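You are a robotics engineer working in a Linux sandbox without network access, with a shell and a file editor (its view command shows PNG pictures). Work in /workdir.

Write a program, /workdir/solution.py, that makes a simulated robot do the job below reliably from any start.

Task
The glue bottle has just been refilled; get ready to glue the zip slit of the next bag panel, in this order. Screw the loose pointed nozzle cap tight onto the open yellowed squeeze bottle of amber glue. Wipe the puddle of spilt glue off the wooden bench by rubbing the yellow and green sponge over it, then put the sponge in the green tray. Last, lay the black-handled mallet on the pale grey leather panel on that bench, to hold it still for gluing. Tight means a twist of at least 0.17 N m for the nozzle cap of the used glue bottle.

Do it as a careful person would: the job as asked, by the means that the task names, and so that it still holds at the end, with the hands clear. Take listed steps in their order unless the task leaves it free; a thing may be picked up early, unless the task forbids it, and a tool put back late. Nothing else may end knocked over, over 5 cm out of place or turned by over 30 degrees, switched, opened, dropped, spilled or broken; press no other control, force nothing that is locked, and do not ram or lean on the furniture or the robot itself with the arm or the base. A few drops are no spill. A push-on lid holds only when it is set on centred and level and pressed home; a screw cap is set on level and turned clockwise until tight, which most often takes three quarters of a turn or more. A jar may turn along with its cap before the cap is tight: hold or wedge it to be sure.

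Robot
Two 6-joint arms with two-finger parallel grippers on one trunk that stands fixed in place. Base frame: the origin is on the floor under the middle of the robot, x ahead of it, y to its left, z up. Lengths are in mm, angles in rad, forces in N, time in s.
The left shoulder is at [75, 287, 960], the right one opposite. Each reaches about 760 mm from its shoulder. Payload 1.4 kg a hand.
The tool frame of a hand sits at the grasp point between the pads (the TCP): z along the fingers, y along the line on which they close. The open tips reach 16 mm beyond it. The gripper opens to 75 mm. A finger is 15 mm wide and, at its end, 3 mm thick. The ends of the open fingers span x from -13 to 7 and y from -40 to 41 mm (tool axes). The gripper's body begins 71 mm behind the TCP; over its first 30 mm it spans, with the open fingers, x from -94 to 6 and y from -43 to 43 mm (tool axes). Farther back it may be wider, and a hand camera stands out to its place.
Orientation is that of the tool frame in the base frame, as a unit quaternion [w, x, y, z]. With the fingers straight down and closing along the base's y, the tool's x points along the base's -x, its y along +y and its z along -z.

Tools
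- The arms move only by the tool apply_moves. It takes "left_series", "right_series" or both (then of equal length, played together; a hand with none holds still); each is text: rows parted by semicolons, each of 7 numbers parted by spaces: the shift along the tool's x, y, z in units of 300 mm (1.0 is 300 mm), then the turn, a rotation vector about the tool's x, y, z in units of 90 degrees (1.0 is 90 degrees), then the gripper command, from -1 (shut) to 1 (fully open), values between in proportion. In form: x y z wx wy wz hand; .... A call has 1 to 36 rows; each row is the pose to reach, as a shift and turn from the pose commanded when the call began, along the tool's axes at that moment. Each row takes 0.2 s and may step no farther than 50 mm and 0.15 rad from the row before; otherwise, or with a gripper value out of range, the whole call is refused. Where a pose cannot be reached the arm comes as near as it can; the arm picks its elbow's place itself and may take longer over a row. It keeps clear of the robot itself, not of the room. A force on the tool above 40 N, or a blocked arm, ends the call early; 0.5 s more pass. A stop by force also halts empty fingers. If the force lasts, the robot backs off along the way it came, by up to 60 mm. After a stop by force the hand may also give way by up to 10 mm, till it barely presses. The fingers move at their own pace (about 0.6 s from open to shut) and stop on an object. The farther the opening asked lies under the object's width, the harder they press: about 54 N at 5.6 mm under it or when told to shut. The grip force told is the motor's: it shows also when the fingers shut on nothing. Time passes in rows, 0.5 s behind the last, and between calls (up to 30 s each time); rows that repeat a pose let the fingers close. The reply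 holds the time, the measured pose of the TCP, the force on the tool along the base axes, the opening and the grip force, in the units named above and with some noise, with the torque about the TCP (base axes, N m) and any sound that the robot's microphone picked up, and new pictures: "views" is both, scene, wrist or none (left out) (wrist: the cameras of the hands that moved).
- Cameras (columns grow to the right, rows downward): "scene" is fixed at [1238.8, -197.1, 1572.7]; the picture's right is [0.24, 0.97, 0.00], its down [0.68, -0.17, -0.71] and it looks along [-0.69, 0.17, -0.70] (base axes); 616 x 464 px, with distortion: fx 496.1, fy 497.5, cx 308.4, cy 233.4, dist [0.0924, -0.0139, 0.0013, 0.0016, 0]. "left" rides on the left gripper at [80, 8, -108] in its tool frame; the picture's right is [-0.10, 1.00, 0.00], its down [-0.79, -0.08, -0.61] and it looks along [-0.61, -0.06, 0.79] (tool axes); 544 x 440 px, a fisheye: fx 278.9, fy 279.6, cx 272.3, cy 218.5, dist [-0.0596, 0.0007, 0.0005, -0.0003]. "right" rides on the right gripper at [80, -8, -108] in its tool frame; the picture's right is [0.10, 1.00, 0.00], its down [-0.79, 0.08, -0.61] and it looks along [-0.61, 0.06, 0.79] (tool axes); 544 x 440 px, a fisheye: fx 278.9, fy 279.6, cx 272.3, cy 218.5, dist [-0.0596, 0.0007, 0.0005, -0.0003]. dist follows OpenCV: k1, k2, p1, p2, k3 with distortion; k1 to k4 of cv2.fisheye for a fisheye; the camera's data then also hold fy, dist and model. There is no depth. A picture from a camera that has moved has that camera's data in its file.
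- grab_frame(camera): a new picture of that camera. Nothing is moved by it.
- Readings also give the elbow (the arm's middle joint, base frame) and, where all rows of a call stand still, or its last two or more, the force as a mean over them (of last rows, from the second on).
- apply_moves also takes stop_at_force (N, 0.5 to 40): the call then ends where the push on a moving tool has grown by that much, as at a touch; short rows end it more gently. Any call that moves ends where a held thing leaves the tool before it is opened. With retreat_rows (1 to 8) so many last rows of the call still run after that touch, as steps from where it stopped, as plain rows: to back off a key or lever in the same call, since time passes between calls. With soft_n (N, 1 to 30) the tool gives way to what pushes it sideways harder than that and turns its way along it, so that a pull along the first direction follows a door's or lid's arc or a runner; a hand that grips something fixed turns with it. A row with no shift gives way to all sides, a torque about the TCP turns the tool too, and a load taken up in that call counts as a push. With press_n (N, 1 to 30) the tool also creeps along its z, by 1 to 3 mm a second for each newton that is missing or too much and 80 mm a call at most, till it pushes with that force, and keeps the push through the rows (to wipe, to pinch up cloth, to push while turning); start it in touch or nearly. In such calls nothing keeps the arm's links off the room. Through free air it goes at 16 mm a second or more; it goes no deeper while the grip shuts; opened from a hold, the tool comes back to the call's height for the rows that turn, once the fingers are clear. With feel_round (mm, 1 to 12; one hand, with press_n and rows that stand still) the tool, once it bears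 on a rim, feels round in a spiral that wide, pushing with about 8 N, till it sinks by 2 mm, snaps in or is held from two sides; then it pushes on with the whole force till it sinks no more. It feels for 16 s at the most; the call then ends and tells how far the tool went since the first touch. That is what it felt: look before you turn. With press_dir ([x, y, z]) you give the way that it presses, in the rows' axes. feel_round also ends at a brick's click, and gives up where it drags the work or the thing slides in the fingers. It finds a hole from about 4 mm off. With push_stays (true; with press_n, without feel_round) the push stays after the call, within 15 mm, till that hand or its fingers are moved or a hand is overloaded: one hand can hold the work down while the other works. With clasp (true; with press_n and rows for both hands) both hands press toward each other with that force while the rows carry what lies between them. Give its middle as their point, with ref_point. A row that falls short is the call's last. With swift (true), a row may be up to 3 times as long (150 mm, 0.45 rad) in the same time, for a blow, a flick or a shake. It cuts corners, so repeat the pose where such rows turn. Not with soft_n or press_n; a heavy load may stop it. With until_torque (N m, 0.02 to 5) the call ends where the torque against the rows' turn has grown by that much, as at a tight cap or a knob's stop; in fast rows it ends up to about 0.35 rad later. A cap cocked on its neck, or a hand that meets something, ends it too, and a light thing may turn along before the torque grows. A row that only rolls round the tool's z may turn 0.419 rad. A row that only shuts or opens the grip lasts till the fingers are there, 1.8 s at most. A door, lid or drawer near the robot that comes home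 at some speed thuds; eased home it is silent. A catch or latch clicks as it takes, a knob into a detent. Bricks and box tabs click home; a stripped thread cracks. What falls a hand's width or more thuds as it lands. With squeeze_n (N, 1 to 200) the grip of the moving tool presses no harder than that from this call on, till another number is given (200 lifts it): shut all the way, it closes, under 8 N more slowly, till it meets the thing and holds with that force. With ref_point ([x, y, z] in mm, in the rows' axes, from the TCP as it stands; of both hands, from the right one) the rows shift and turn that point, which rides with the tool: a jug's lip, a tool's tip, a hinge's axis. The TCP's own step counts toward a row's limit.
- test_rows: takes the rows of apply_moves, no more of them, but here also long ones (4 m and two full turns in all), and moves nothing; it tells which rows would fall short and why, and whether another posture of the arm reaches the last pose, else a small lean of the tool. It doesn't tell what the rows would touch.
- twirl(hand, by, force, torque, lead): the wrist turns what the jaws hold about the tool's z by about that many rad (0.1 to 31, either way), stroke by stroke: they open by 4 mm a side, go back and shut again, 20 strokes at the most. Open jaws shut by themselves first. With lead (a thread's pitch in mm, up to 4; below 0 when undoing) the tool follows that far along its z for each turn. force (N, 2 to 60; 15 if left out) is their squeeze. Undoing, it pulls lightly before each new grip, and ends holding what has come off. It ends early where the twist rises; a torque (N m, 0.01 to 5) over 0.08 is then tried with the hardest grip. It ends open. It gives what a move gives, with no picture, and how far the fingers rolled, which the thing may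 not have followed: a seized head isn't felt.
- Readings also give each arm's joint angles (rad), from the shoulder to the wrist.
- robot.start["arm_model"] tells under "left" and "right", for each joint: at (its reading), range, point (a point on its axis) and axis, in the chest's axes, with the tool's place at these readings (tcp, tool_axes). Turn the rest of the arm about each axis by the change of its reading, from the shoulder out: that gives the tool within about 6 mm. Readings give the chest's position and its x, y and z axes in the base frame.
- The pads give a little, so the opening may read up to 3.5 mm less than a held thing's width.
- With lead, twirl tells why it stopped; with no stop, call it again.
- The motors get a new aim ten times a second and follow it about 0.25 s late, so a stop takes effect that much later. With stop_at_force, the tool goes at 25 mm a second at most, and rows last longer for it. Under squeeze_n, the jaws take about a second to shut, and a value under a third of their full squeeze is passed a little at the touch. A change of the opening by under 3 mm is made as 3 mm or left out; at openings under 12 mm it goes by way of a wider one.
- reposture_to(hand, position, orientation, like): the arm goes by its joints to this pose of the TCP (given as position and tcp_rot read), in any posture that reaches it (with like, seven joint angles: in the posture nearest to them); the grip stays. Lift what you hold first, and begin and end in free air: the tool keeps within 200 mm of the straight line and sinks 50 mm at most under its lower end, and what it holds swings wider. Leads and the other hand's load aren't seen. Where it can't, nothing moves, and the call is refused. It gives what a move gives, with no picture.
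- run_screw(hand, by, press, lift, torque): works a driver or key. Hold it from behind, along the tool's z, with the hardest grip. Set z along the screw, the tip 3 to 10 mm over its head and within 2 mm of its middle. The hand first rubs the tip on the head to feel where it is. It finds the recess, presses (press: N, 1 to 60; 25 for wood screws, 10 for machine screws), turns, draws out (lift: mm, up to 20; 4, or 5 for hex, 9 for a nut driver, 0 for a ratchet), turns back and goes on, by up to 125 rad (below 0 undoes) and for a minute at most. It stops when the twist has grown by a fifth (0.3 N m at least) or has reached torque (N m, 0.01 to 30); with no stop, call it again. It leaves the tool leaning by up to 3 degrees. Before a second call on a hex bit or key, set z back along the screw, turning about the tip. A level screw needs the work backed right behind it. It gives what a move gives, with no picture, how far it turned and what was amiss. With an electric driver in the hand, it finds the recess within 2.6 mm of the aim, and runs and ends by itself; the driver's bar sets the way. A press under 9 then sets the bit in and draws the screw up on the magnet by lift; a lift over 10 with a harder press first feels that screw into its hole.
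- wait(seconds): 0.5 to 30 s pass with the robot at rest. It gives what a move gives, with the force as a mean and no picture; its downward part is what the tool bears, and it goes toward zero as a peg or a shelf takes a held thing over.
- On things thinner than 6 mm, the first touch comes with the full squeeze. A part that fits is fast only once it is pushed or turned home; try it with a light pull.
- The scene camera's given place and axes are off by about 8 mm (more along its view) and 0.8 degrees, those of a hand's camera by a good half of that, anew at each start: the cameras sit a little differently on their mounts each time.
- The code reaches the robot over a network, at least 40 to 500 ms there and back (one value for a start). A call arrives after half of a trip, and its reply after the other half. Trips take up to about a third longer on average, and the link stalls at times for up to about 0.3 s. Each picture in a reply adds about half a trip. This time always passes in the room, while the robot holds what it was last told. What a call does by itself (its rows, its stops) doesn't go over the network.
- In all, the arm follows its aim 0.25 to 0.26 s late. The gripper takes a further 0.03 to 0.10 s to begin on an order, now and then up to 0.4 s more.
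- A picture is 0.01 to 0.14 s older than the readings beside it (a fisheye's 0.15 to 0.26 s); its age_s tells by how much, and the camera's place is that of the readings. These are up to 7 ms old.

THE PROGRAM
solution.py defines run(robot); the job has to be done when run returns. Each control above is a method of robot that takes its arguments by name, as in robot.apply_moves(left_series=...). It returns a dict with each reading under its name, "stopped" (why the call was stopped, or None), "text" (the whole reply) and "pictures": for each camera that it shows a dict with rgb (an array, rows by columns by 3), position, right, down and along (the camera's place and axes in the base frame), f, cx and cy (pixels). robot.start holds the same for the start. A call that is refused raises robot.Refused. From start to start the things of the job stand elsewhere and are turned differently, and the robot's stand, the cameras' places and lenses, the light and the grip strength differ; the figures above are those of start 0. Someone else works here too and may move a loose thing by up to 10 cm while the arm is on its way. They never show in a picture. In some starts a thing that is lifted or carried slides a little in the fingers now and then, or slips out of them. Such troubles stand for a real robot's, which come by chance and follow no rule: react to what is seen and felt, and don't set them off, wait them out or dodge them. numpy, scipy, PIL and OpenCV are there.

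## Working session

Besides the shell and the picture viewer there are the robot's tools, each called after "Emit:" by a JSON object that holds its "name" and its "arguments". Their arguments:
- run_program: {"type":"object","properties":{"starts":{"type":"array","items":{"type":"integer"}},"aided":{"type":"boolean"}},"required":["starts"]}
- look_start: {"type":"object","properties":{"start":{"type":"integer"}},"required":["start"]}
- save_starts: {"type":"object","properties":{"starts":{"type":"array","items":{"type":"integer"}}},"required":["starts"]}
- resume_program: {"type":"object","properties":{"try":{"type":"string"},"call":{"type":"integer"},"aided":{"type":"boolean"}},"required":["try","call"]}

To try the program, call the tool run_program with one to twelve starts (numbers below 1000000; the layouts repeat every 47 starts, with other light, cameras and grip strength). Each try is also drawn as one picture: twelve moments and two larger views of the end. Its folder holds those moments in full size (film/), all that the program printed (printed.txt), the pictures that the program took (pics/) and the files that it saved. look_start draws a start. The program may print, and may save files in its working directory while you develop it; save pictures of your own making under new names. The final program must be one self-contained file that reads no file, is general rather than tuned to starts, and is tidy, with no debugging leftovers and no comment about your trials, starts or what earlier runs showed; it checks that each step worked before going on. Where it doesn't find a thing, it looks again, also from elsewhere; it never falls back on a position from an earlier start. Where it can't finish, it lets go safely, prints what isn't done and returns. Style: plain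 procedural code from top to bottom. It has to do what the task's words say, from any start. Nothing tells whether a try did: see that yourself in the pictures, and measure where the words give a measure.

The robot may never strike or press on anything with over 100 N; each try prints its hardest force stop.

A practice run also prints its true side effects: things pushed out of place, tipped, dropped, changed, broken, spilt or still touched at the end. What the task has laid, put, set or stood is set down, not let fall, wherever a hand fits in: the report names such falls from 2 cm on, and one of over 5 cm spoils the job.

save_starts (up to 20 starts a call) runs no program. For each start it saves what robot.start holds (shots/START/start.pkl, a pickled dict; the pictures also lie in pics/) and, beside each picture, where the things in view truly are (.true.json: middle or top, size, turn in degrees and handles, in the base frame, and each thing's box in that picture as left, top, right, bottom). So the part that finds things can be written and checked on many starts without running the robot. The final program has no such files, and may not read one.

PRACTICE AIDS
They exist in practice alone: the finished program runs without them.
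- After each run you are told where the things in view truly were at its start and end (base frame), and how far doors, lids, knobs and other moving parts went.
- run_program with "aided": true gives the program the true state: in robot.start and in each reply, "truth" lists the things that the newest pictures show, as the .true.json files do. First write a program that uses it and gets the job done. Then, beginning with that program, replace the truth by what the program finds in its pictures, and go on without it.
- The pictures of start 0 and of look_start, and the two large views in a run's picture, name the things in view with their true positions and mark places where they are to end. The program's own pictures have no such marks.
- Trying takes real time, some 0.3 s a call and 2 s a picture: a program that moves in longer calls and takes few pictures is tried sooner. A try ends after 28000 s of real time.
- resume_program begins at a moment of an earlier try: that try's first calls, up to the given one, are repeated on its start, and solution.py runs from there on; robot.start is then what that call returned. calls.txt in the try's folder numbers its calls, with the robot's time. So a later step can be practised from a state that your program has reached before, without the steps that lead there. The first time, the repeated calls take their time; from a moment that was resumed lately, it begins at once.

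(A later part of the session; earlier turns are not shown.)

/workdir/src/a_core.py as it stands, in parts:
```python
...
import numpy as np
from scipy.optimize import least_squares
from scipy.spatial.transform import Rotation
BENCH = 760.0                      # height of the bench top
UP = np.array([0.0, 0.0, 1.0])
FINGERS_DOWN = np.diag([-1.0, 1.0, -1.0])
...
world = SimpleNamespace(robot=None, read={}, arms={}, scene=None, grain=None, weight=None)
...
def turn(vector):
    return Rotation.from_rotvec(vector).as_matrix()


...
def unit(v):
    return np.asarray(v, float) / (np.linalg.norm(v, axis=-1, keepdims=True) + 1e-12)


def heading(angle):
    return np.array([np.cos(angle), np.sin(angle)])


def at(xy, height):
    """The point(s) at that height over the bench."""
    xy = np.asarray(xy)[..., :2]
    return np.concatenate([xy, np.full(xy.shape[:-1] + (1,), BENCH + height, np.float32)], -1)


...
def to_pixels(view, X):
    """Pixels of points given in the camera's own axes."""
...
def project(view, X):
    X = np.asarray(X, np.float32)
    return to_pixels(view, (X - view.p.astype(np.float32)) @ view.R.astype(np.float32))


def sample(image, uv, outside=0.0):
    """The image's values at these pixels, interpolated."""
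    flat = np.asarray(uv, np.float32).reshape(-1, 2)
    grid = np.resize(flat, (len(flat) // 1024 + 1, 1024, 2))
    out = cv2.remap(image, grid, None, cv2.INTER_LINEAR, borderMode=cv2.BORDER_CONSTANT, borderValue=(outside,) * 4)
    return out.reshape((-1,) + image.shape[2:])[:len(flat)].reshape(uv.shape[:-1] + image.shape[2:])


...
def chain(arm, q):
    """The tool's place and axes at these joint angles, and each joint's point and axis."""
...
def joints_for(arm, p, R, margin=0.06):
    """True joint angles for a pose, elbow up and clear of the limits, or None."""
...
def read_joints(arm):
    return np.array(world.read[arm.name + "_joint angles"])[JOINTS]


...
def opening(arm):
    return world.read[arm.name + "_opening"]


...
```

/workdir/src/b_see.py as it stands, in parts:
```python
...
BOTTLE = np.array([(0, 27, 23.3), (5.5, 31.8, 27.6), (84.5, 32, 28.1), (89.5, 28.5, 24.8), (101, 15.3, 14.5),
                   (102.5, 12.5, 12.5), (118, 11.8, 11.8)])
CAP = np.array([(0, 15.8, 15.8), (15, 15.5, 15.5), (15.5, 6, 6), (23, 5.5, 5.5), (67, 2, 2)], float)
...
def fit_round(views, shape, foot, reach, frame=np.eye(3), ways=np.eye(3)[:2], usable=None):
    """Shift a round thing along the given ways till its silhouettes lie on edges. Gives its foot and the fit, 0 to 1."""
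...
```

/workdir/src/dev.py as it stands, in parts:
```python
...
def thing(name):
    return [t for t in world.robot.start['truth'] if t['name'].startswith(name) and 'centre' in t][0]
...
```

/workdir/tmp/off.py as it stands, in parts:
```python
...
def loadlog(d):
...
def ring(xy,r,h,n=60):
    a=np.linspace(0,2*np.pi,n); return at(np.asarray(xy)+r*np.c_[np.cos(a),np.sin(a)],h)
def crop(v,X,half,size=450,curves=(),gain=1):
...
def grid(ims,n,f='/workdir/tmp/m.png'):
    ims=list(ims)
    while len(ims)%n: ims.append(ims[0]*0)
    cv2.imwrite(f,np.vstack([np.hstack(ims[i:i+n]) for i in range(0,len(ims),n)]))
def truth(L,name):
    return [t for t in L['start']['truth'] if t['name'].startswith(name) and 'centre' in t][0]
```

View /workdir/tmp/m.png

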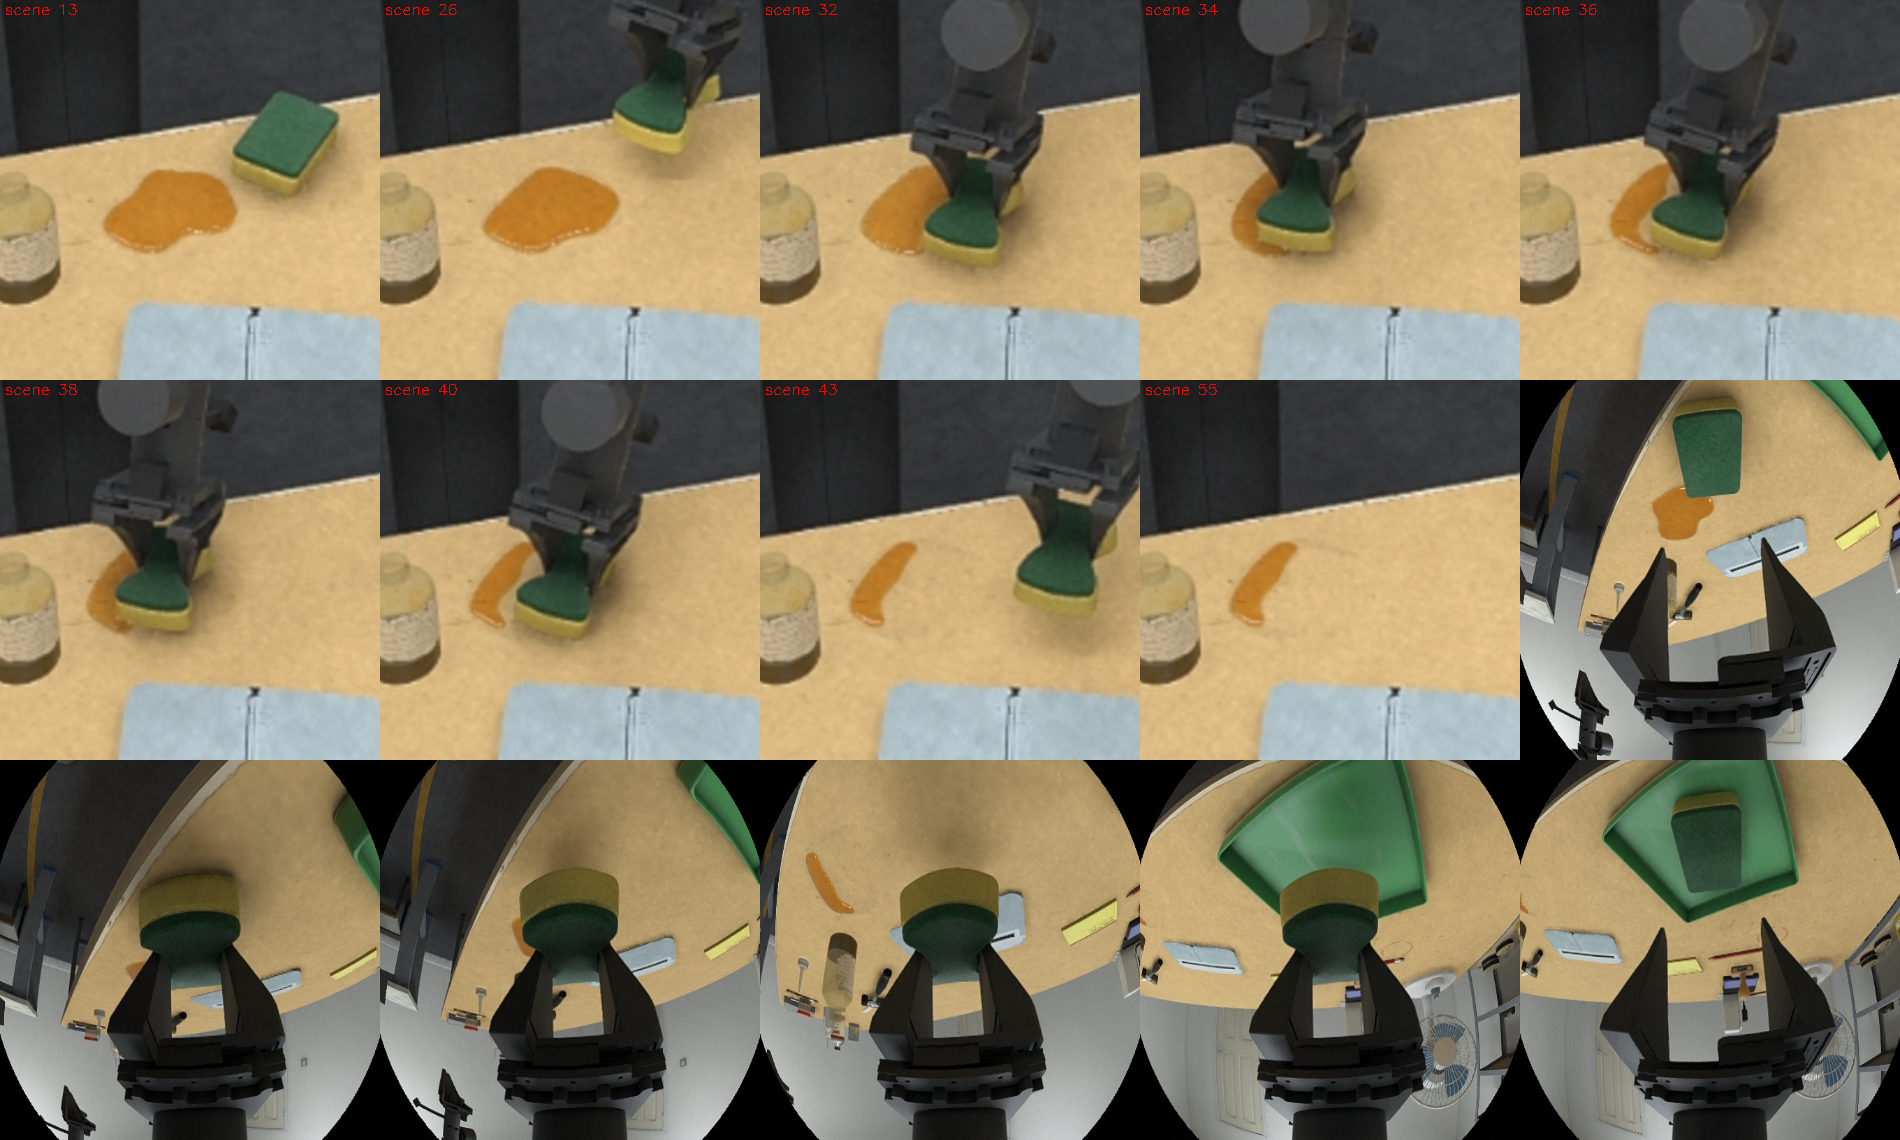

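```bash
cd /workdir; cat > tmp/t18.py <<'E'
exec(open('/workdir/tmp/off.py').read())
ims=[]
for s in range(94,106):
    L=loadlog(f'016_start{s}')
    b=truth(L,'used')['centre']; c=truth(L,'nozz')['centre']
    V=[v for v in L['V'] if v.call in (8,12,13)]
    ims+=[crop(v,b,55 if v.fisheye else 40,156) for v in V]+[crop(v,c,25 if v.fisheye else 22,156) for v in V]
grid(ims,12)
E
python tmp/t18.py
```

```text
(no output)
```

View /workdir/tmp/m.png

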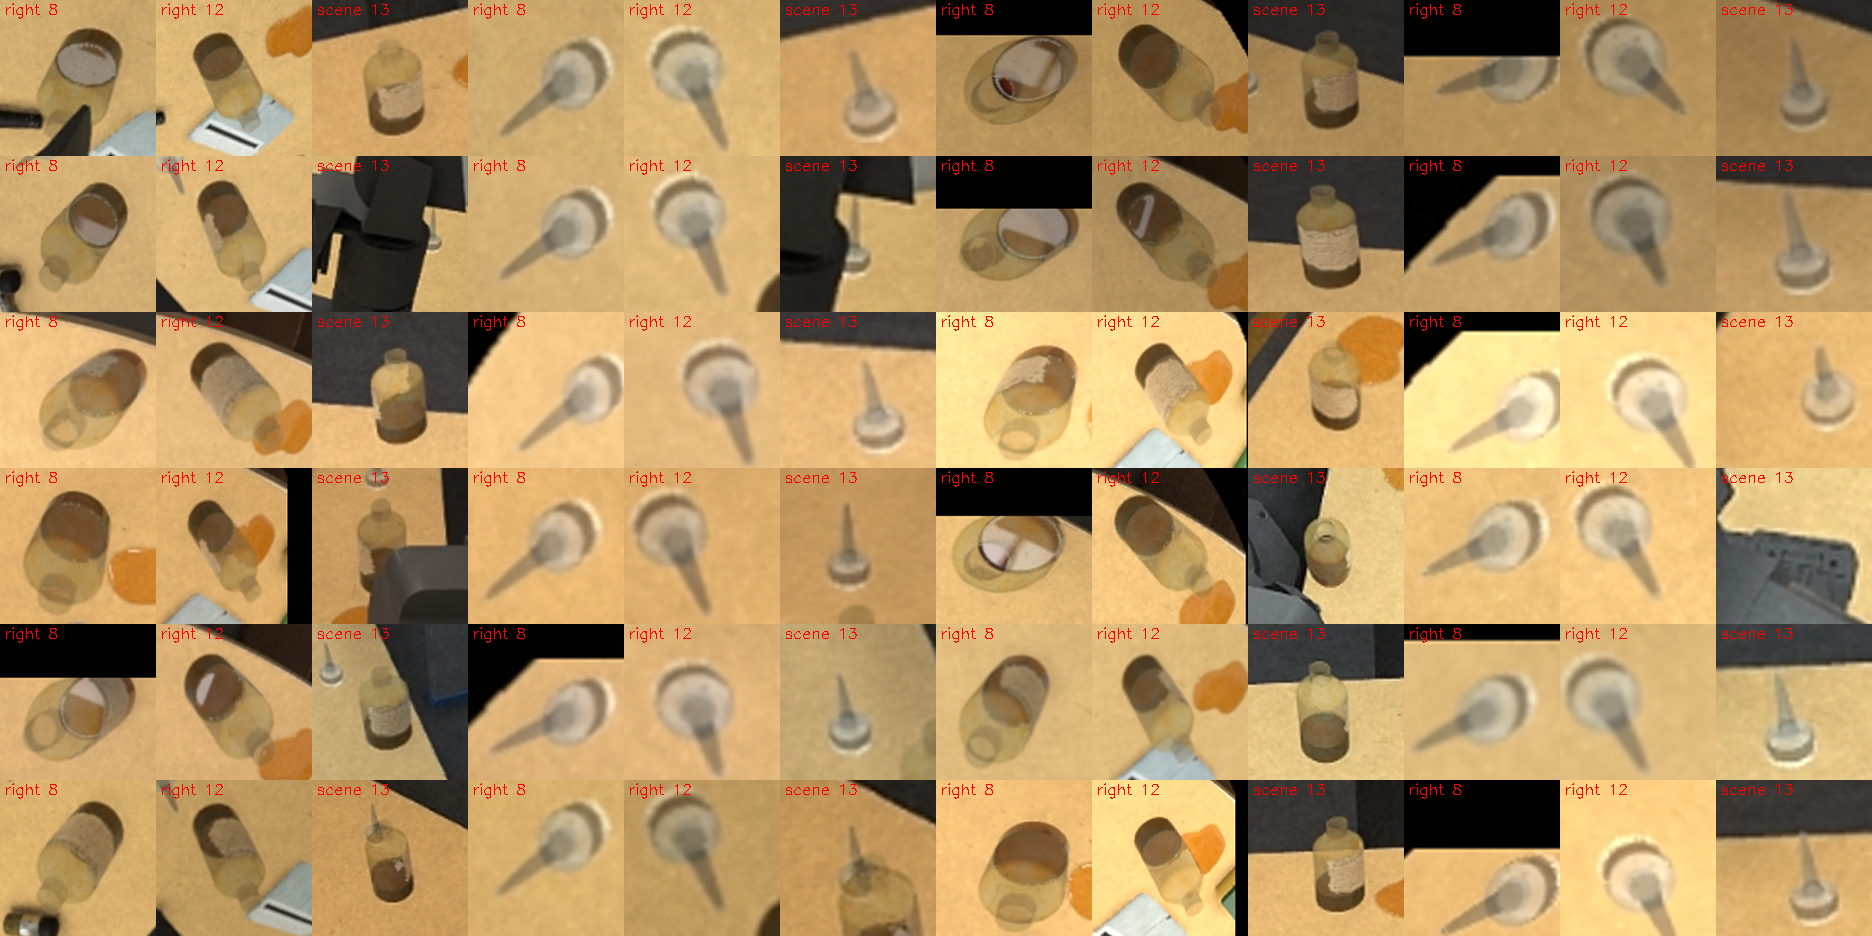

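```bash
cd /workdir; cat > tmp/t19.py <<'E'
exec(open('/workdir/tmp/off.py').read())
L=loadlog('016_start94'); world.read.update(L['start'])
for n in ('left','right'):
    a=L['arms'][n]; q=np.array([0,0.7,1.3,0.7,1.57,0]); p,R,P,A=chain(a,joints_for(a,at([400,a.points[0,1]],100),FINGERS_DOWN))
    print(n,p,'\n',P,'\n',A,'\n',(P-p)@R,a.lens_p,a.limits)
ims=[]
for s in (94,96,99,101,103,105):
    L=loadlog(f'016_start{s}'); ims.append(L['V'][-1].rgb[:,:,::-1])
grid([cv2.resize(i,(616,464)) for i in ims],3)
E
python tmp/t19.py
```

```text
left [400.   299.89 860.  ] 
 [[  59.96  299.89  919.2 ]
 [  79.99  299.89  960.1 ]
 [ 208.48  299.87 1190.72]
 [ 444.    299.74 1100.35]
 [ 483.45  299.84 1026.31]
 [ 444.05  299.85  991.05]] 
 [[ 0.  0. -1.]
 [ 0.  1.  0.]
 [ 0.  1.  0.]
 [ 0.  1.  0.]
 [ 1. -0.  0.]
 [-0. -0.  1.]] 
 [[ 340.04   -0.    -59.2 ]
 [ 320.01    0.   -100.1 ]
 [ 191.52   -0.02 -330.72]
 [ -44.     -0.14 -240.35]
 [ -83.45   -0.05 -166.31]
 [ -44.05   -0.04 -131.05]] [  89.93    6.33 -114.66] [[-2.58  3.02]
 [-1.54  2.06]
 [ 0.03  3.05]
 [-1.54  1.54]
 [ 0.03  3.11]
 [-2.06  2.06]]
right [ 400.   -300.11  860.  ] 
 [[  59.84 -300.11  919.2 ]
 [  79.83 -300.13  960.1 ]
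 [ 208.51 -300.08 1190.68]
 [ 443.93 -300.04 1100.26]
 [ 483.41 -300.08 1026.34]
 [ 443.95 -300.11  990.95]] 
 [[ 0.  0.  1.]
 [-0.  1.  0.]
 [-0.  1.  0.]
 [-0.  1. -0.]
 [-1. -0. -0.]
 [ 0.  0. -1.]] 
 [[ 340.16    0.    -59.2 ]
 [ 320.17   -0.02 -100.1 ]
 [ 191.49    0.03 -330.68]
 [ -43.93    0.07 -240.26]
 [ -83.41    0.03 -166.34]
 [ -43.95    0.01 -130.95]] [  74.32   -0.97 -103.61] [[-2.58  3.02]
 [-1.54  2.06]
 [ 0.03  3.05]
 [-1.54  1.54]
 [ 0.03  3.11]
 [-2.06  2.06]]
```

View /workdir/tmp/m.png

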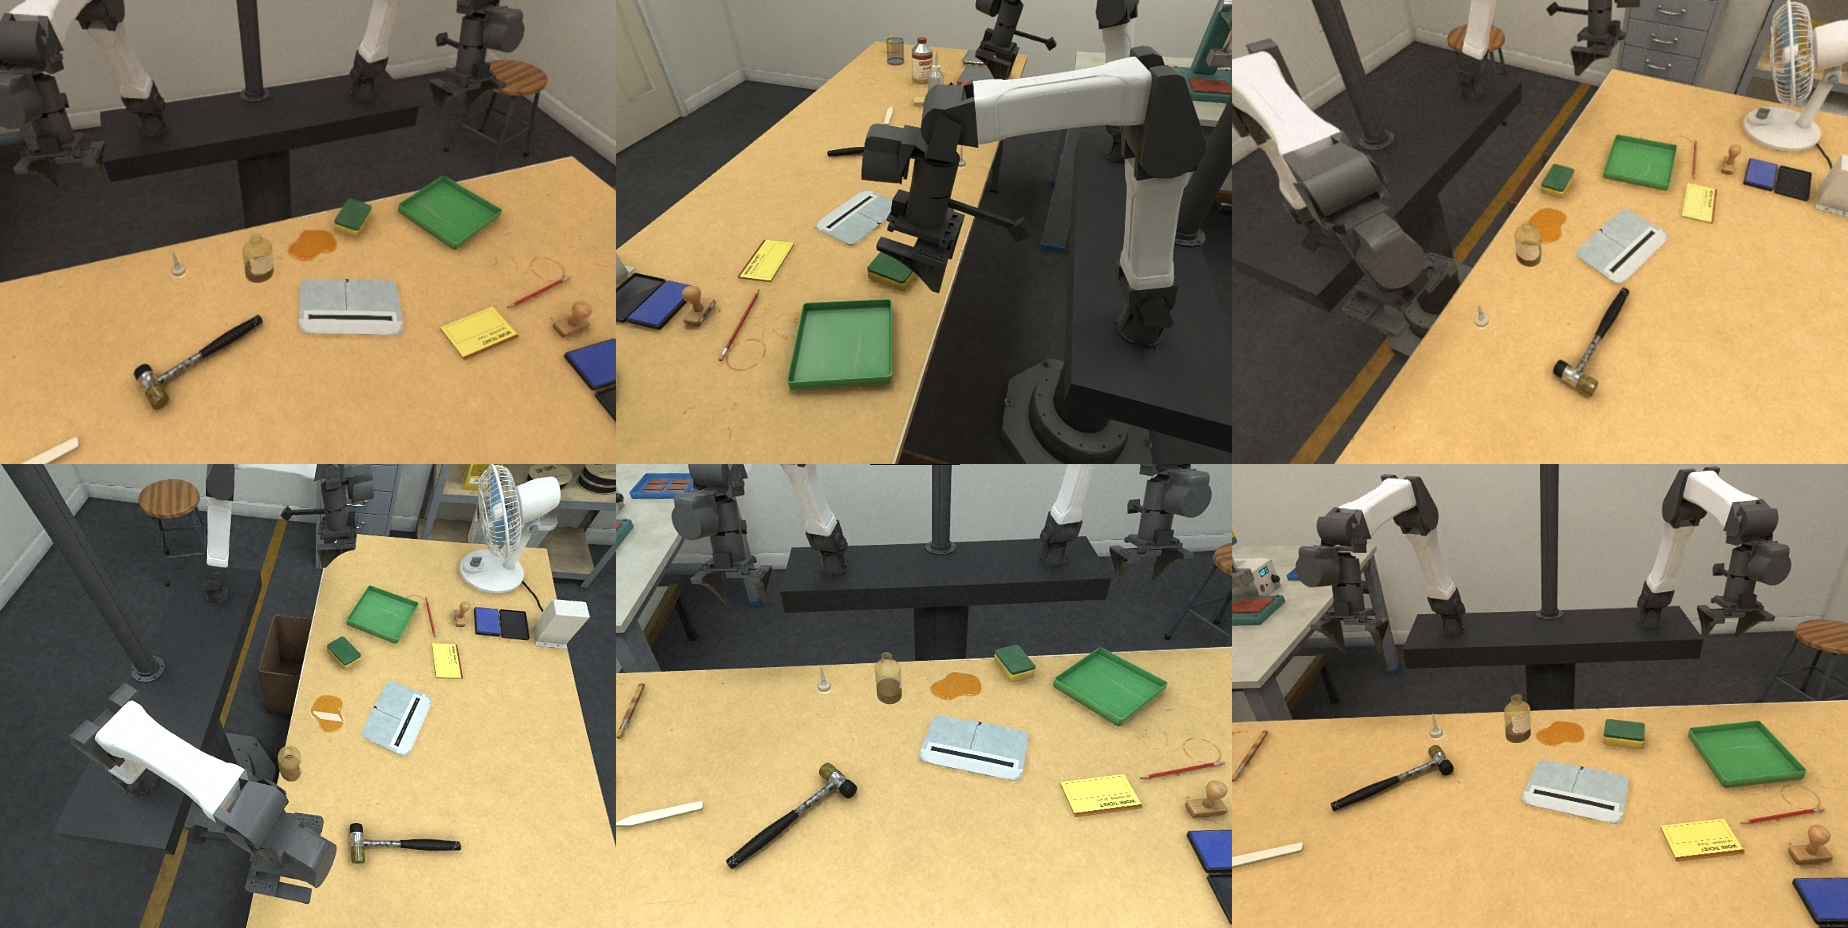

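```bash
cd /workdir; cat > src/b_body.py <<'E'


# ---------------------------------------------------------------- the robot's body and what stands in its way

def hand_balls(arm, width):
    """Balls (x, y, z, radius; tool frame) that cover the hand at this opening, and what it holds."""
    balls = [(x, y, -80, 21) for x in (-77, -55, -33, -11) for y in (-26, 0, 26)]
    balls += [(-44, 0, -105, 32), (-44, 0, -135, 34), (*(arm.lens_p + [2, 0, -8]), 21)]
    balls += [(x, arm.lens_p[1], -114, 9) for x in (5, 20, 35, 50, 65)]
    for side in (-1, 1):
        balls += [(x, side * (width / 2 + 10), -51, 11) for x in range(-82, 0, 16)]
        for z in (14, 9, 2, -7, -19, -33):
            r, back = 1.5 + (16 - z) * 0.147, 13 + (16 - z) * 0.55
            balls += [(x, side * (width / 2 + r), z, r) for x in np.linspace(r - back, 8 - r, 4)]
    return np.array(balls, float)


def body_balls(arm, q, hand):
    """Balls (x, y, z, radius; base frame) that cover the arm at these true joint angles."""
    p, R, points, axes = chain(arm, q)
    wrist = points[5] - 35 * R[:, 2]
    links = [np.linspace(np.r_[wrist, 38], np.r_[wrist + 1.75 * (points[4] - wrist), 42], 3),
             np.linspace(np.r_[wrist, 38], np.r_[points[3], 44], 3)[1:],
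             np.linspace(np.r_[points[3], 44], np.r_[points[2], 56], 7)[1:],
             np.linspace(np.r_[points[2], 50], np.r_[points[1], 44], 6)[1:]]
    return np.vstack([np.c_[hand[:, :3] @ R.T + p, hand[:, 3]]] + links)
E
cat > tmp/t20.py <<'E'
exec(open('/workdir/tmp/off.py').read())
def state(L,call):
    world.read.update(L['start'])
    for c in L['calls'][:call]: world.read.update(c[2])
    world.arms=L['arms']
def over(L,v):
    state(L,v.call); m=np.zeros(v.wood.shape,np.uint8)
    for a in world.arms.values():
        B=body_balls(a,read_joints(a)+a.bias,hand_balls(a,opening(a)))
        X=(B[:,:3]-v.p)@v.R; d=np.linalg.norm(X,axis=1)
        for u,r,dd,x in zip(to_pixels(v,X),B[:,3],d,X):
            if dd>r+30 and x[2]>-0.2*dd*v.fisheye: cv2.circle(m,tuple(np.round(u).astype(int).tolist()),int(v.fx*(r+3)/dd+2),1,-1)
    im=np.clip(v.rgb[:,:,::-1].astype(float)**0.6*9.2,0,255).astype(np.uint8).copy()
    cv2.drawContours(im,cv2.findContours(m,cv2.RETR_LIST,cv2.CHAIN_APPROX_NONE)[0],-1,(0,0,255),1)
    return cv2.resize(im,(616,464))
ims=[]
for s in (96,99,105):
    L=loadlog(f'016_start{s}'); ims.append(over(L,L['V'][-1]))
ims.append(over(L,L['by'][12]))
L=loadlog('015_start3'); ims+=[over(L,v) for v in L['V'] if v.name=='scene' and v.call>12][:1]
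L=loadlog('018_start0'); ims+=[over(L,L['by'][25])]
grid(ims,3)
E
python tmp/t20.py
```

```text
(no output)
```

View /workdir/tmp/m.png

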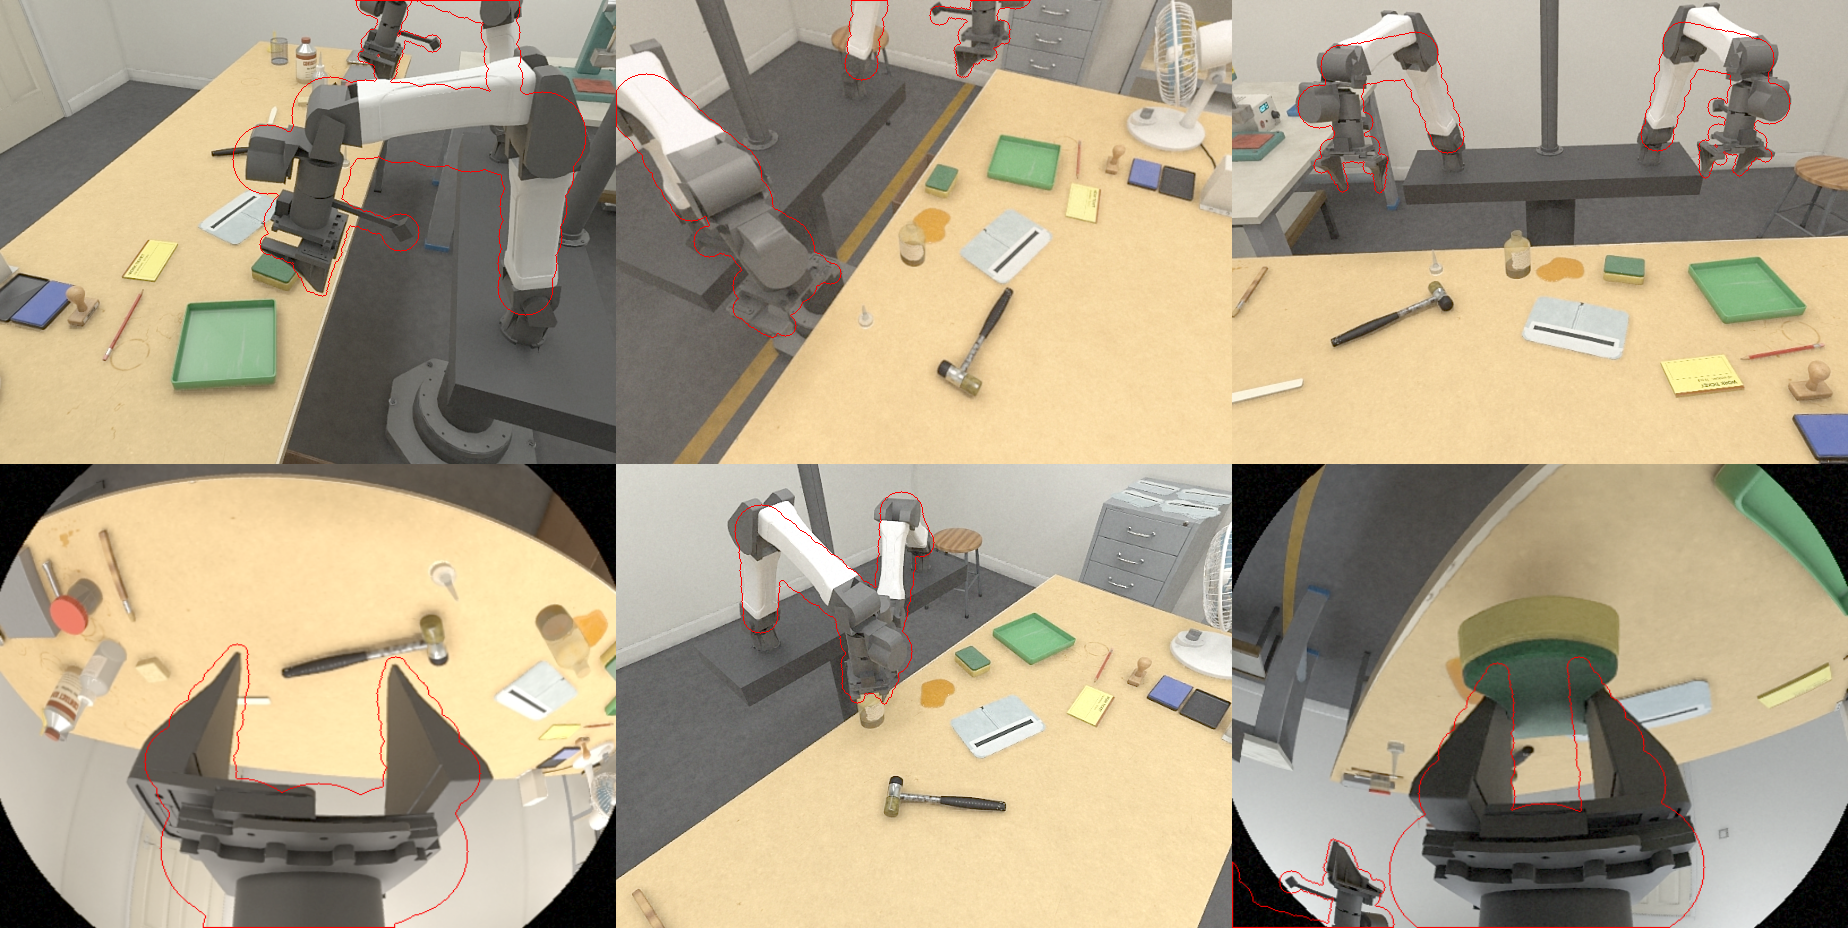

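```bash
cd /workdir; python - <<'E'
import re
s=open('src/b_body.py').read()
s=s.replace("""    links = [np.linspace(np.r_[wrist, 38], np.r_[wrist + 1.75 * (points[4] - wrist), 42], 3),
             np.linspace(np.r_[wrist, 38], np.r_[points[3], 44], 3)[1:],
             np.linspace(np.r_[points[3], 44], np.r_[points[2], 56], 7)[1:],
""","""    elbow = points[2] + 35 * np.cross(unit(points[3] - points[2]), axes[2])
    links = [np.linspace(np.r_[wrist, 38], np.r_[wrist + 1.7 * (points[4] - wrist), 41], 3),
             np.linspace(np.r_[wrist, 38], np.r_[points[3], 42], 3)[1:],
             np.linspace(np.r_[points[3], 42], np.r_[elbow, 50], 7)[1:],
""")
open('src/b_body.py','w').write(s)
E
cat > tmp/t21.py <<'E'
exec(open('/workdir/tmp/off.py').read())
S={}
def add(k,v,X):
    uv=project(v,X); ok=sample(np.ones(v.wood.shape,np.float32),uv)>0.99
    ok&=np.linalg.norm(X-v.p,axis=-1)<(650 if v.fisheye else 2000)
    if v.fisheye: ok&=(np.hypot(uv[:,0]-v.cx,uv[:,1]-v.cy)<270)&(uv[:,1]<170)
    if ok.sum(): S.setdefault(k,[]).append(np.median(np.stack([sample(c,uv[ok]) for c in (v.red,v.yellow,v.light)],1),0))
for s in range(94,106):
    L=loadlog(f'016_start{s}'); V=[v for v in L['V'] if v.call>0]
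    cap,sc=fit_round([v for v in V if v.call in(8,12)],CAP,at(truth(L,'nozz')['centre'],0),16); d=cap[:2]-truth(L,'nozz')['centre'][:2]
    T=lambda n:np.array(truth(L,n)['centre'][:2])+d
    m=truth(L,'two'); u=heading(np.radians(m['yaw']-90))
    for v in V:
        add('cap',v,ring(cap[:2],10,15)); add('nozzle',v,ring(cap[:2],1,35)); add('sponge',v,ring(T('spon'),12,31)); add('panel',v,ring(T('top pan'),20,4))
        try: add('tray',v,ring(T('tray'),40,3))
        except IndexError: pass
        add('handle',v,ring(T('two')+60*u,2,14)); add('bfoot',v,ring(T('used'),15,3)); add('b20',v,ring(T('used'),15,20));add('btop',v,ring(T('used'),10,80))
        add('puddle',v,ring(T('top pan')-[200,0],15,0))
for k,a in S.items(): print(k,len(a),*[np.percentile(np.array(a)[:,i],[3,10,50,90,97]) for i in range(3)])
E
python tmp/t21.py
```

```text
sponge 47 [-0.72 -0.7  -0.62 -0.52 -0.47] [-0.1  -0.09 -0.04  0.01  0.01] [-0.73 -0.67 -0.61 -0.53 -0.52]
puddle 66 [0.14 0.21 0.23 0.26 0.28] [0.11 0.53 0.62 0.71 0.8 ] [-0.46 -0.41 -0.33 -0.29 -0.27]
panel 36 [-0.25 -0.25 -0.24 -0.2  -0.19] [-0.41 -0.41 -0.39 -0.38 -0.37] [0.03 0.04 0.06 0.1  0.13]
handle 26 [-0.16 -0.16 -0.13 -0.02  0.02] [-0.39 -0.37 -0.34 -0.15 -0.05] [-1.67 -1.63 -1.43 -1.29 -1.13]
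bfoot 44 [-0.11 -0.04  0.04  0.1   0.11] [-0.31 -0.2   0.04  0.09  0.13] [-1.13 -1.05 -0.82 -0.4  -0.24]
b20 42 [-0.08 -0.05  0.03  0.1   0.11] [-0.28 -0.22 -0.04  0.08  0.11] [-0.88 -0.8  -0.58 -0.2  -0.14]
btop 38 [-0.06 -0.04 -0.02 -0.    0.06] [-0.27  0.01  0.05  0.09  0.11] [-0.43 -0.38 -0.22 -0.14 -0.11]
cap 41 [-0.12 -0.12 -0.11 -0.09 -0.04] [-0.25 -0.25 -0.24 -0.22 -0.21] [-0.33 -0.09 -0.01  0.04  0.08]
nozzle 39 [-0.13 -0.13 -0.08 -0.05 -0.03] [-0.28 -0.25 -0.18 -0.14 -0.12] [-0.55 -0.46 -0.36 -0.22 -0.2 ]
tray 27 [-0.74 -0.73 -0.7  -0.55 -0.53] [-0.08 -0.06  0.07  0.12  0.12] [-0.24 -0.2  -0.16 -0.05 -0.04]
```

```bash
cd /workdir; cat > src/c_find.py <<'E'


# What each thing is made of: upright blocks (x, y, half length, half width, corner radius, height) in its own frame.
BLOCKS = {"bottle": [(0, 0, 32, 32, 32, 95), (0, 0, 16, 16, 16, 121)],
          "cap": [(0, 0, 16, 16, 16, 15), (0, 0, 6, 6, 6, 67)],
          "sponge": [(0, 0, 45, 30, 8, 32)],
          "tray": [(0, 0, 90, 90, 8, 25)],
          "panel": [(0, 0, 96, 66, 10, 5)],
          "mallet": [(-109, 0, 15.5, 42.5, 6, 32), (-52, 0, 43, 6.5, 0, 22), (57, 0, 68, 11.5, 8, 28)]}
# How it looks from above: (colour, height, blocks that show it, width of the band round them that does not).
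LOOKS = {"bottle": [("amber", 3, [(0, 0, 30, 30, 30, 0)], 0), ("amber", 22, [(0, 0, 30, 30, 30, 0)], 14),
                    ("other", 55, [(0, 0, 28, 28, 28, 0)], 0), ("other", 12, [(0, 0, 31, 31, 31, 0)], 14)],
         "cap": [("pale", 15, [(0, 0, 15, 15, 15, 0)], 14), ("other", 8, [(0, 0, 17, 17, 17, 0)], 14),
                 ("other", 36, [(0, 0, 3, 3, 3, 0)], 0)],
         "sponge": [("green", 28, BLOCKS["sponge"], 12)],
         "tray": [("green", 24, BLOCKS["tray"], 14)],
         "panel": [("pale", 4, BLOCKS["panel"], 14)],
         "mallet": [("other", 15, BLOCKS["mallet"], 12), ("dark", 13, BLOCKS["mallet"][2:], 10)]}
SYMMETRY = {"bottle": 0, "cap": 0, "sponge": np.pi, "tray": np.pi / 2, "panel": np.pi, "mallet": 2 * np.pi}


def spin(xy, angle):
    return np.asarray(xy)[..., :2] @ turn(angle * UP)[:2, :2].T


def outside(xy, blocks):
    """Distance of points from each block's footprint, below 0 inside it."""
    blocks = np.asarray(blocks, float)
    d = np.abs(xy[..., None, :] - blocks[:, :2]) - blocks[:, 2:4] + blocks[:, 4:5]
    return np.linalg.norm(np.maximum(d, 0), axis=-1) + np.minimum(d.max(-1), 0) - blocks[:, 4]


def sort_pixels(view):
    """Class the view's pixels by colour, and note which of them the robot does not hide."""
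    red, yellow, light = view.red, view.yellow, view.light
    kinds = {"green": red < -0.35, "dark": (light < -0.9) & (red > -0.35), "glue": (red > 0.11) & (yellow > 0.28),
             "pale": (yellow < -0.12) & (red > -0.35) & (light > -0.7),
             "amber": (light < -0.3) & (light > -1.25) & (red > -0.12) & (yellow < 0.28),
             "other": (np.abs(red) > 0.09) | (np.abs(yellow) > 0.11) | (light < -0.45)}
    view.kinds = {kind: 2 * mask.astype(np.float32) - 1 for kind, mask in kinds.items()}
    rows, columns = np.indices(red.shape)
    view.free = (np.hypot(columns - view.cx, rows - view.cy) < (view.fx * 0.97 if view.fisheye else 1e4)).astype(np.float32)
    for arm in world.arms.values():
        q, hand = view.bodies[arm.name]
        balls = body_balls(arm, q + arm.bias, hand)
        X = (balls[:, :3] - view.p) @ view.R
        for uv, radius, far, ahead in zip(to_pixels(view, X), balls[:, 3], np.linalg.norm(X, axis=1), X[:, 2]):
            if far > radius + 30 and ahead > 0:
                cv2.circle(view.free, (int(uv[0]), int(uv[1])), int(view.fx * (radius + 3) / far + 3), 0, -1)


def votes(views, kind, xy, height):
    """How far the views agree, -1 to 1, that these places at that height show that colour; 0 where none sees."""
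    X = at(xy, height).astype(np.float32)
    total, weights = 0, 0.03
    for view in views:
        if not hasattr(view, "kinds"):
            sort_pixels(view)
        uv = project(view, X)
        pixel = ((X - view.p.astype(np.float32)) ** 2).sum(-1) / (view.fx * float(view.p[2] - BENCH - height))
        weight = sample(view.free, uv) / (1 + (pixel / 2) ** 2)
        total, weights = total + weight * sample(view.kinds[kind], uv), weights + weight
    return total / weights


def lattice(middle, half, cell):
    x, y = (np.arange(-(h // cell), h // cell + 1) * cell for h in np.broadcast_to(half, 2))
    return (np.stack(np.meshgrid(x, y, indexing="ij"), -1) + middle).astype(np.float32)


def stencil(xy, blocks, band):
    """Weights that sum to 1 in size: above 0 on the blocks, below 0 in the band round them."""
    d = outside(xy, blocks).min(-1)
    inner, outer = np.clip(0.5 - d / 2, 0, 1), np.clip(0.5 + d / 2, 0, 1) * (d < band) * (band > 0)
    return ((inner / inner.sum() - outer / (outer.sum() + 1e-6)) / (2 if band else 1)).astype(np.float32)


def candidates(name, views, middle, half, count):
    """The places and turns at which the views look most like the thing, with how well they do, best first."""
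    size = max(np.hypot(abs(b[0]) + b[2], b[3]) for b in BLOCKS[name]) + 16
    cell = 2.0 if size < 70 else 4.0
    xy, own = lattice(middle, half + size, cell), lattice(0, size, cell)
    layers = [votes(views, kind, xy, height) for kind, height, _, _ in LOOKS[name]]
    yaws = np.arange(0, SYMMETRY[name] + 1e-3, 14 / size)
    scores = np.array([sum(cv2.filter2D(layer, -1, stencil(spin(own, -yaw), *look[2:]), borderType=cv2.BORDER_CONSTANT)
                           for layer, look in zip(layers, LOOKS[name])) for yaw in yaws]) / len(layers)
    best = np.where((np.abs(xy - middle) <= half).all(-1), scores.max(0), -1)
    found = []
    for _ in range(count):
        i, j = np.unravel_index(best.argmax(), best.shape)
        found.append(SimpleNamespace(name=name, xy=xy[i, j].astype(float), yaw=yaws[scores[:, i, j].argmax()],
                                     score=best[i, j]))
        best[np.linalg.norm(xy - xy[i, j], axis=-1) < 30] = -1
    return found


def fit_flat(thing, views):
    """Refine the place and turn of a low thing till its outline lies on the edges of its colours."""
    own = lattice(0, 150, 2.0).reshape(-1, 2)
    parts = []
    for kind, height, blocks, band in LOOKS[thing.name]:
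        layer = cv2.GaussianBlur(votes(views, kind, lattice(thing.xy, 170, 1.0), height), (0, 0), 1.2)
        d = outside(own, blocks).min(-1)
        parts.append((layer, own[np.abs(d) < 6], -np.tanh(d[np.abs(d) < 6])))

    def misfit(x):
        return -sum((sample(layer, (spin(xy, thing.yaw + x[2] / 60) + x[:2] + 170)[:, ::-1]) * sign).mean()
                    for layer, xy, sign in parts)

    x = minimize(misfit, np.zeros(3), method="Nelder-Mead",
                 options=dict(initial_simplex=np.vstack([np.zeros(3), 3 * np.eye(3)]), xatol=0.1, fatol=1e-3)).x
    thing.xy, thing.yaw = thing.xy + x[:2], thing.yaw + x[2] / 60


def unhidden(view, X, uv):
    return sample(view.free, uv) > 0.5


def fit_upright(thing, views):
    """Refine the place of the cap or the bottle, and the oval bottle's turn, by their silhouettes."""
    views = sorted(views, key=lambda view: np.linalg.norm(view.p - at(thing.xy, 0)) / view.fx)[:3]
    shape, foot = (CAP if thing.name == "cap" else BOTTLE), at(thing.xy, 0)
    for reach, turns in ((9, (0, 60, 120)), (3, (0, -30, 30, -15, 15))):
        yaws = thing.yaw + np.radians(turns if thing.name == "bottle" else [0])
        fits = [(*fit_round(views, shape, foot, reach, turn(yaw * UP), usable=unhidden), yaw) for yaw in yaws]
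        foot, thing.fit, thing.yaw = max(fits, key=lambda fit: fit[1])
    thing.xy = foot[:2]
E
sed -i 's/^from scipy.optimize import least_squares/from scipy.optimize import least_squares, minimize/' src/a_core.py
cat >> tmp/off.py <<'E'
def state(L,call):
    world.read.update(L['start'])
    for c in L['calls'][:call]: world.read.update(c[2])
    world.arms=L['arms']
def bodies(L):
    for v in L['V']:
        if not hasattr(v,'bodies'):
            state(L,v.call); v.bodies={a.name:(read_joints(a),hand_balls(a,opening(a))) for a in world.arms.values()}
    state(L,len(L['calls']))
E
cat > tmp/t22.py <<'E'
exec(open('/workdir/tmp/off.py').read())
import time
sys.path.insert(0,'/workdir/tmp'); import kin
N=dict(bottle='used',cap='nozz',sponge='spon',tray='tray',panel='top pan',mallet='two')
def tr(i,n):
    for c in ('scene','left','right'):
        for t in kin.truth(i,c):
            if t['name'].startswith(n) and 'centre' in t: return t
for s in range(94,106):
    L=loadlog(f'016_start{s}'); bodies(L); V=[v for v in L['V'] if v.call<13]; t0=time.time(); out=''
    for n in N:
        C=candidates(n,V,np.array([600,-50]),np.array([300,580]),2); c=C[0]
        if n in('cap','bottle'): fit_upright(c,V); fit_upright(C[1],V)
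        else: fit_flat(c,V)
        t=tr(s%47,N[n]) if s%47 else None
        try: t=truth(L,N[n])
        except IndexError: t=dict(centre=[0,0])
        out+=' | %s %s %.2f/%.2f'%(n[:3],np.round(c.xy-t['centre'][:2]).astype(int),c.score,C[1].score)
        if hasattr(c,'fit'): out+=' f%.2f/%.2f'%(c.fit,C[1].fit)
        if n=='mallet': out+=' %.0f'%((np.degrees(c.yaw)-t.get('yaw',0)+90+180)%360-180)
    print(s,out,'%.1fs'%(time.time()-t0))
E
python tmp/t22.py
```

```text
94  | bot [8 2] 0.39/0.32 f0.59/0.42 | cap [9 2] 0.67/0.48 f0.69/0.47 | spo [8 2] 0.70/0.37 | tra [511 355] 0.70/0.53 | pan [-9 50] 0.48/0.48 | mal [8 1] 0.51/0.39 2 3.6s
95  | bot [387 617] 0.42/0.32 f0.50/0.50 | cap [-2  3] 0.67/0.53 f0.72/0.45 | spo [-6  4] 0.70/0.39 | tra [-9  5] 0.73/0.52 | pan [-10  -4] 0.53/0.49 | mal [0 6] 0.58/0.42 1 3.2s
96  | bot [4 2] 0.48/0.38 f0.77/0.50 | cap [4 1] 0.77/0.47 f0.72/0.41 | spo [-1  5] 0.80/0.42 | tra [-5  5] 0.73/0.52 | pan [-22 -31] 0.50/0.50 | mal [7 4] 0.43/0.35 3 3.4s
97  | bot [1 2] 0.35/0.30 f0.74/0.42 | cap [2 2] 0.67/0.53 f0.68/0.48 | spo [-2  3] 0.73/0.39 | tra [-6  5] 0.75/0.52 | pan [-6 -5] 0.50/0.49 | mal [0 3] 0.53/0.41 2 3.4s
98  | bot [ 5 12] 0.32/0.30 f0.73/0.40 | cap [ 9 14] 0.61/0.45 f0.70/0.52 | spo [-5 16] 0.70/0.39 | tra [510 398] 0.69/0.50 | pan [ 1 29] 0.51/0.48 | mal [ 7 18] 0.41/0.33 3 3.6s
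99  | bot [355 567] 0.37/0.22 f0.45/0.74 | cap [11 15] 0.67/0.53 f0.70/0.46 | spo [-8 16] 0.70/0.43 | tra [578 345] 0.77/0.50 | pan [-7 15] 0.50/0.48 | mal [ 9 24] 0.53/0.41 3 3.6s
100  | bot [10 -4] 0.40/0.35 f0.74/0.47 | cap [ 8 -6] 0.63/0.47 f0.71/0.34 | spo [13 -3] 0.66/0.43 | tra [13 -3] 0.70/0.50 | pan [-32 -34] 0.48/0.47 | mal [11 -9] 0.46/0.35 -3 3.8s
101  | bot [-5  6] 0.36/0.29 f0.55/0.47 | cap [ 2 -3] 0.69/0.52 f0.70/0.47 | spo [3 0] 0.75/0.41 | tra [1 1] 0.67/0.54 | pan [-14  -7] 0.51/0.49 | mal [ 3 -2] 0.59/0.46 0 3.6s
102  | bot [425 600] 0.36/0.31 f0.46/0.49 | cap [196 -25] 0.57/0.51 f0.50/0.54 | spo [2 5] 0.64/0.41 | tra [486 389] 0.75/0.53 | pan [ 0 -2] 0.49/0.49 | mal [16  5] 0.45/0.34 -1 3.2s
103  | bot [13 -4] 0.33/0.30 f0.56/0.43 | cap [11 -6] 0.60/0.42 f0.71/0.43 | spo [16 -1] 0.62/0.39 | tra [16 -1] 0.66/0.51 | pan [-28 -33] 0.49/0.48 | mal [14 -9] 0.50/0.42 -0 3.6s
104  | bot [312 627] 0.40/0.25 f0.51/0.53 | cap [ 0 -2] 0.64/0.49 f0.71/0.59 | spo [ 4 -2] 0.80/0.45 | tra [481 399] 0.72/0.53 | pan [-14 -10] 0.50/0.50 | mal [ 4 -2] 0.54/0.36 1 3.1s
105  | bot [353 550] 0.30/0.23 f0.43/0.58 | cap [18 14] 0.63/0.49 f0.66/0.50 | spo [-2 18] 0.62/0.38 | tra [-16  22] 0.66/0.48 | pan [-1 15] 0.49/0.47 | mal [24 21] 0.51/0.38 2 2.9s
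```

```bash
cd /workdir; cat > tmp/t23.py <<'E'
exec(open('/workdir/tmp/off.py').read())
L=loadlog('016_start'+sys.argv[1]); bodies(L); V=[v for v in L['V'] if v.call<13]
xy=lattice([600,-50],[330,620],2.0); ims=[]
for k,h in (('pale',4),('green',26),('other',15),('amber',3),('amber',22),('other',55),('dark',13),('glue',0),('pale',15)):
    im=cv2.cvtColor((votes(V,k,xy,h)*127+128).astype(np.uint8),cv2.COLOR_GRAY2BGR); cv2.putText(im,f'{k} {h}',(4,14),0,0.5,(0,0,255),1); ims.append(im)
grid(ims,3)
E
python tmp/t23.py 102
```

```text
(no output)
```

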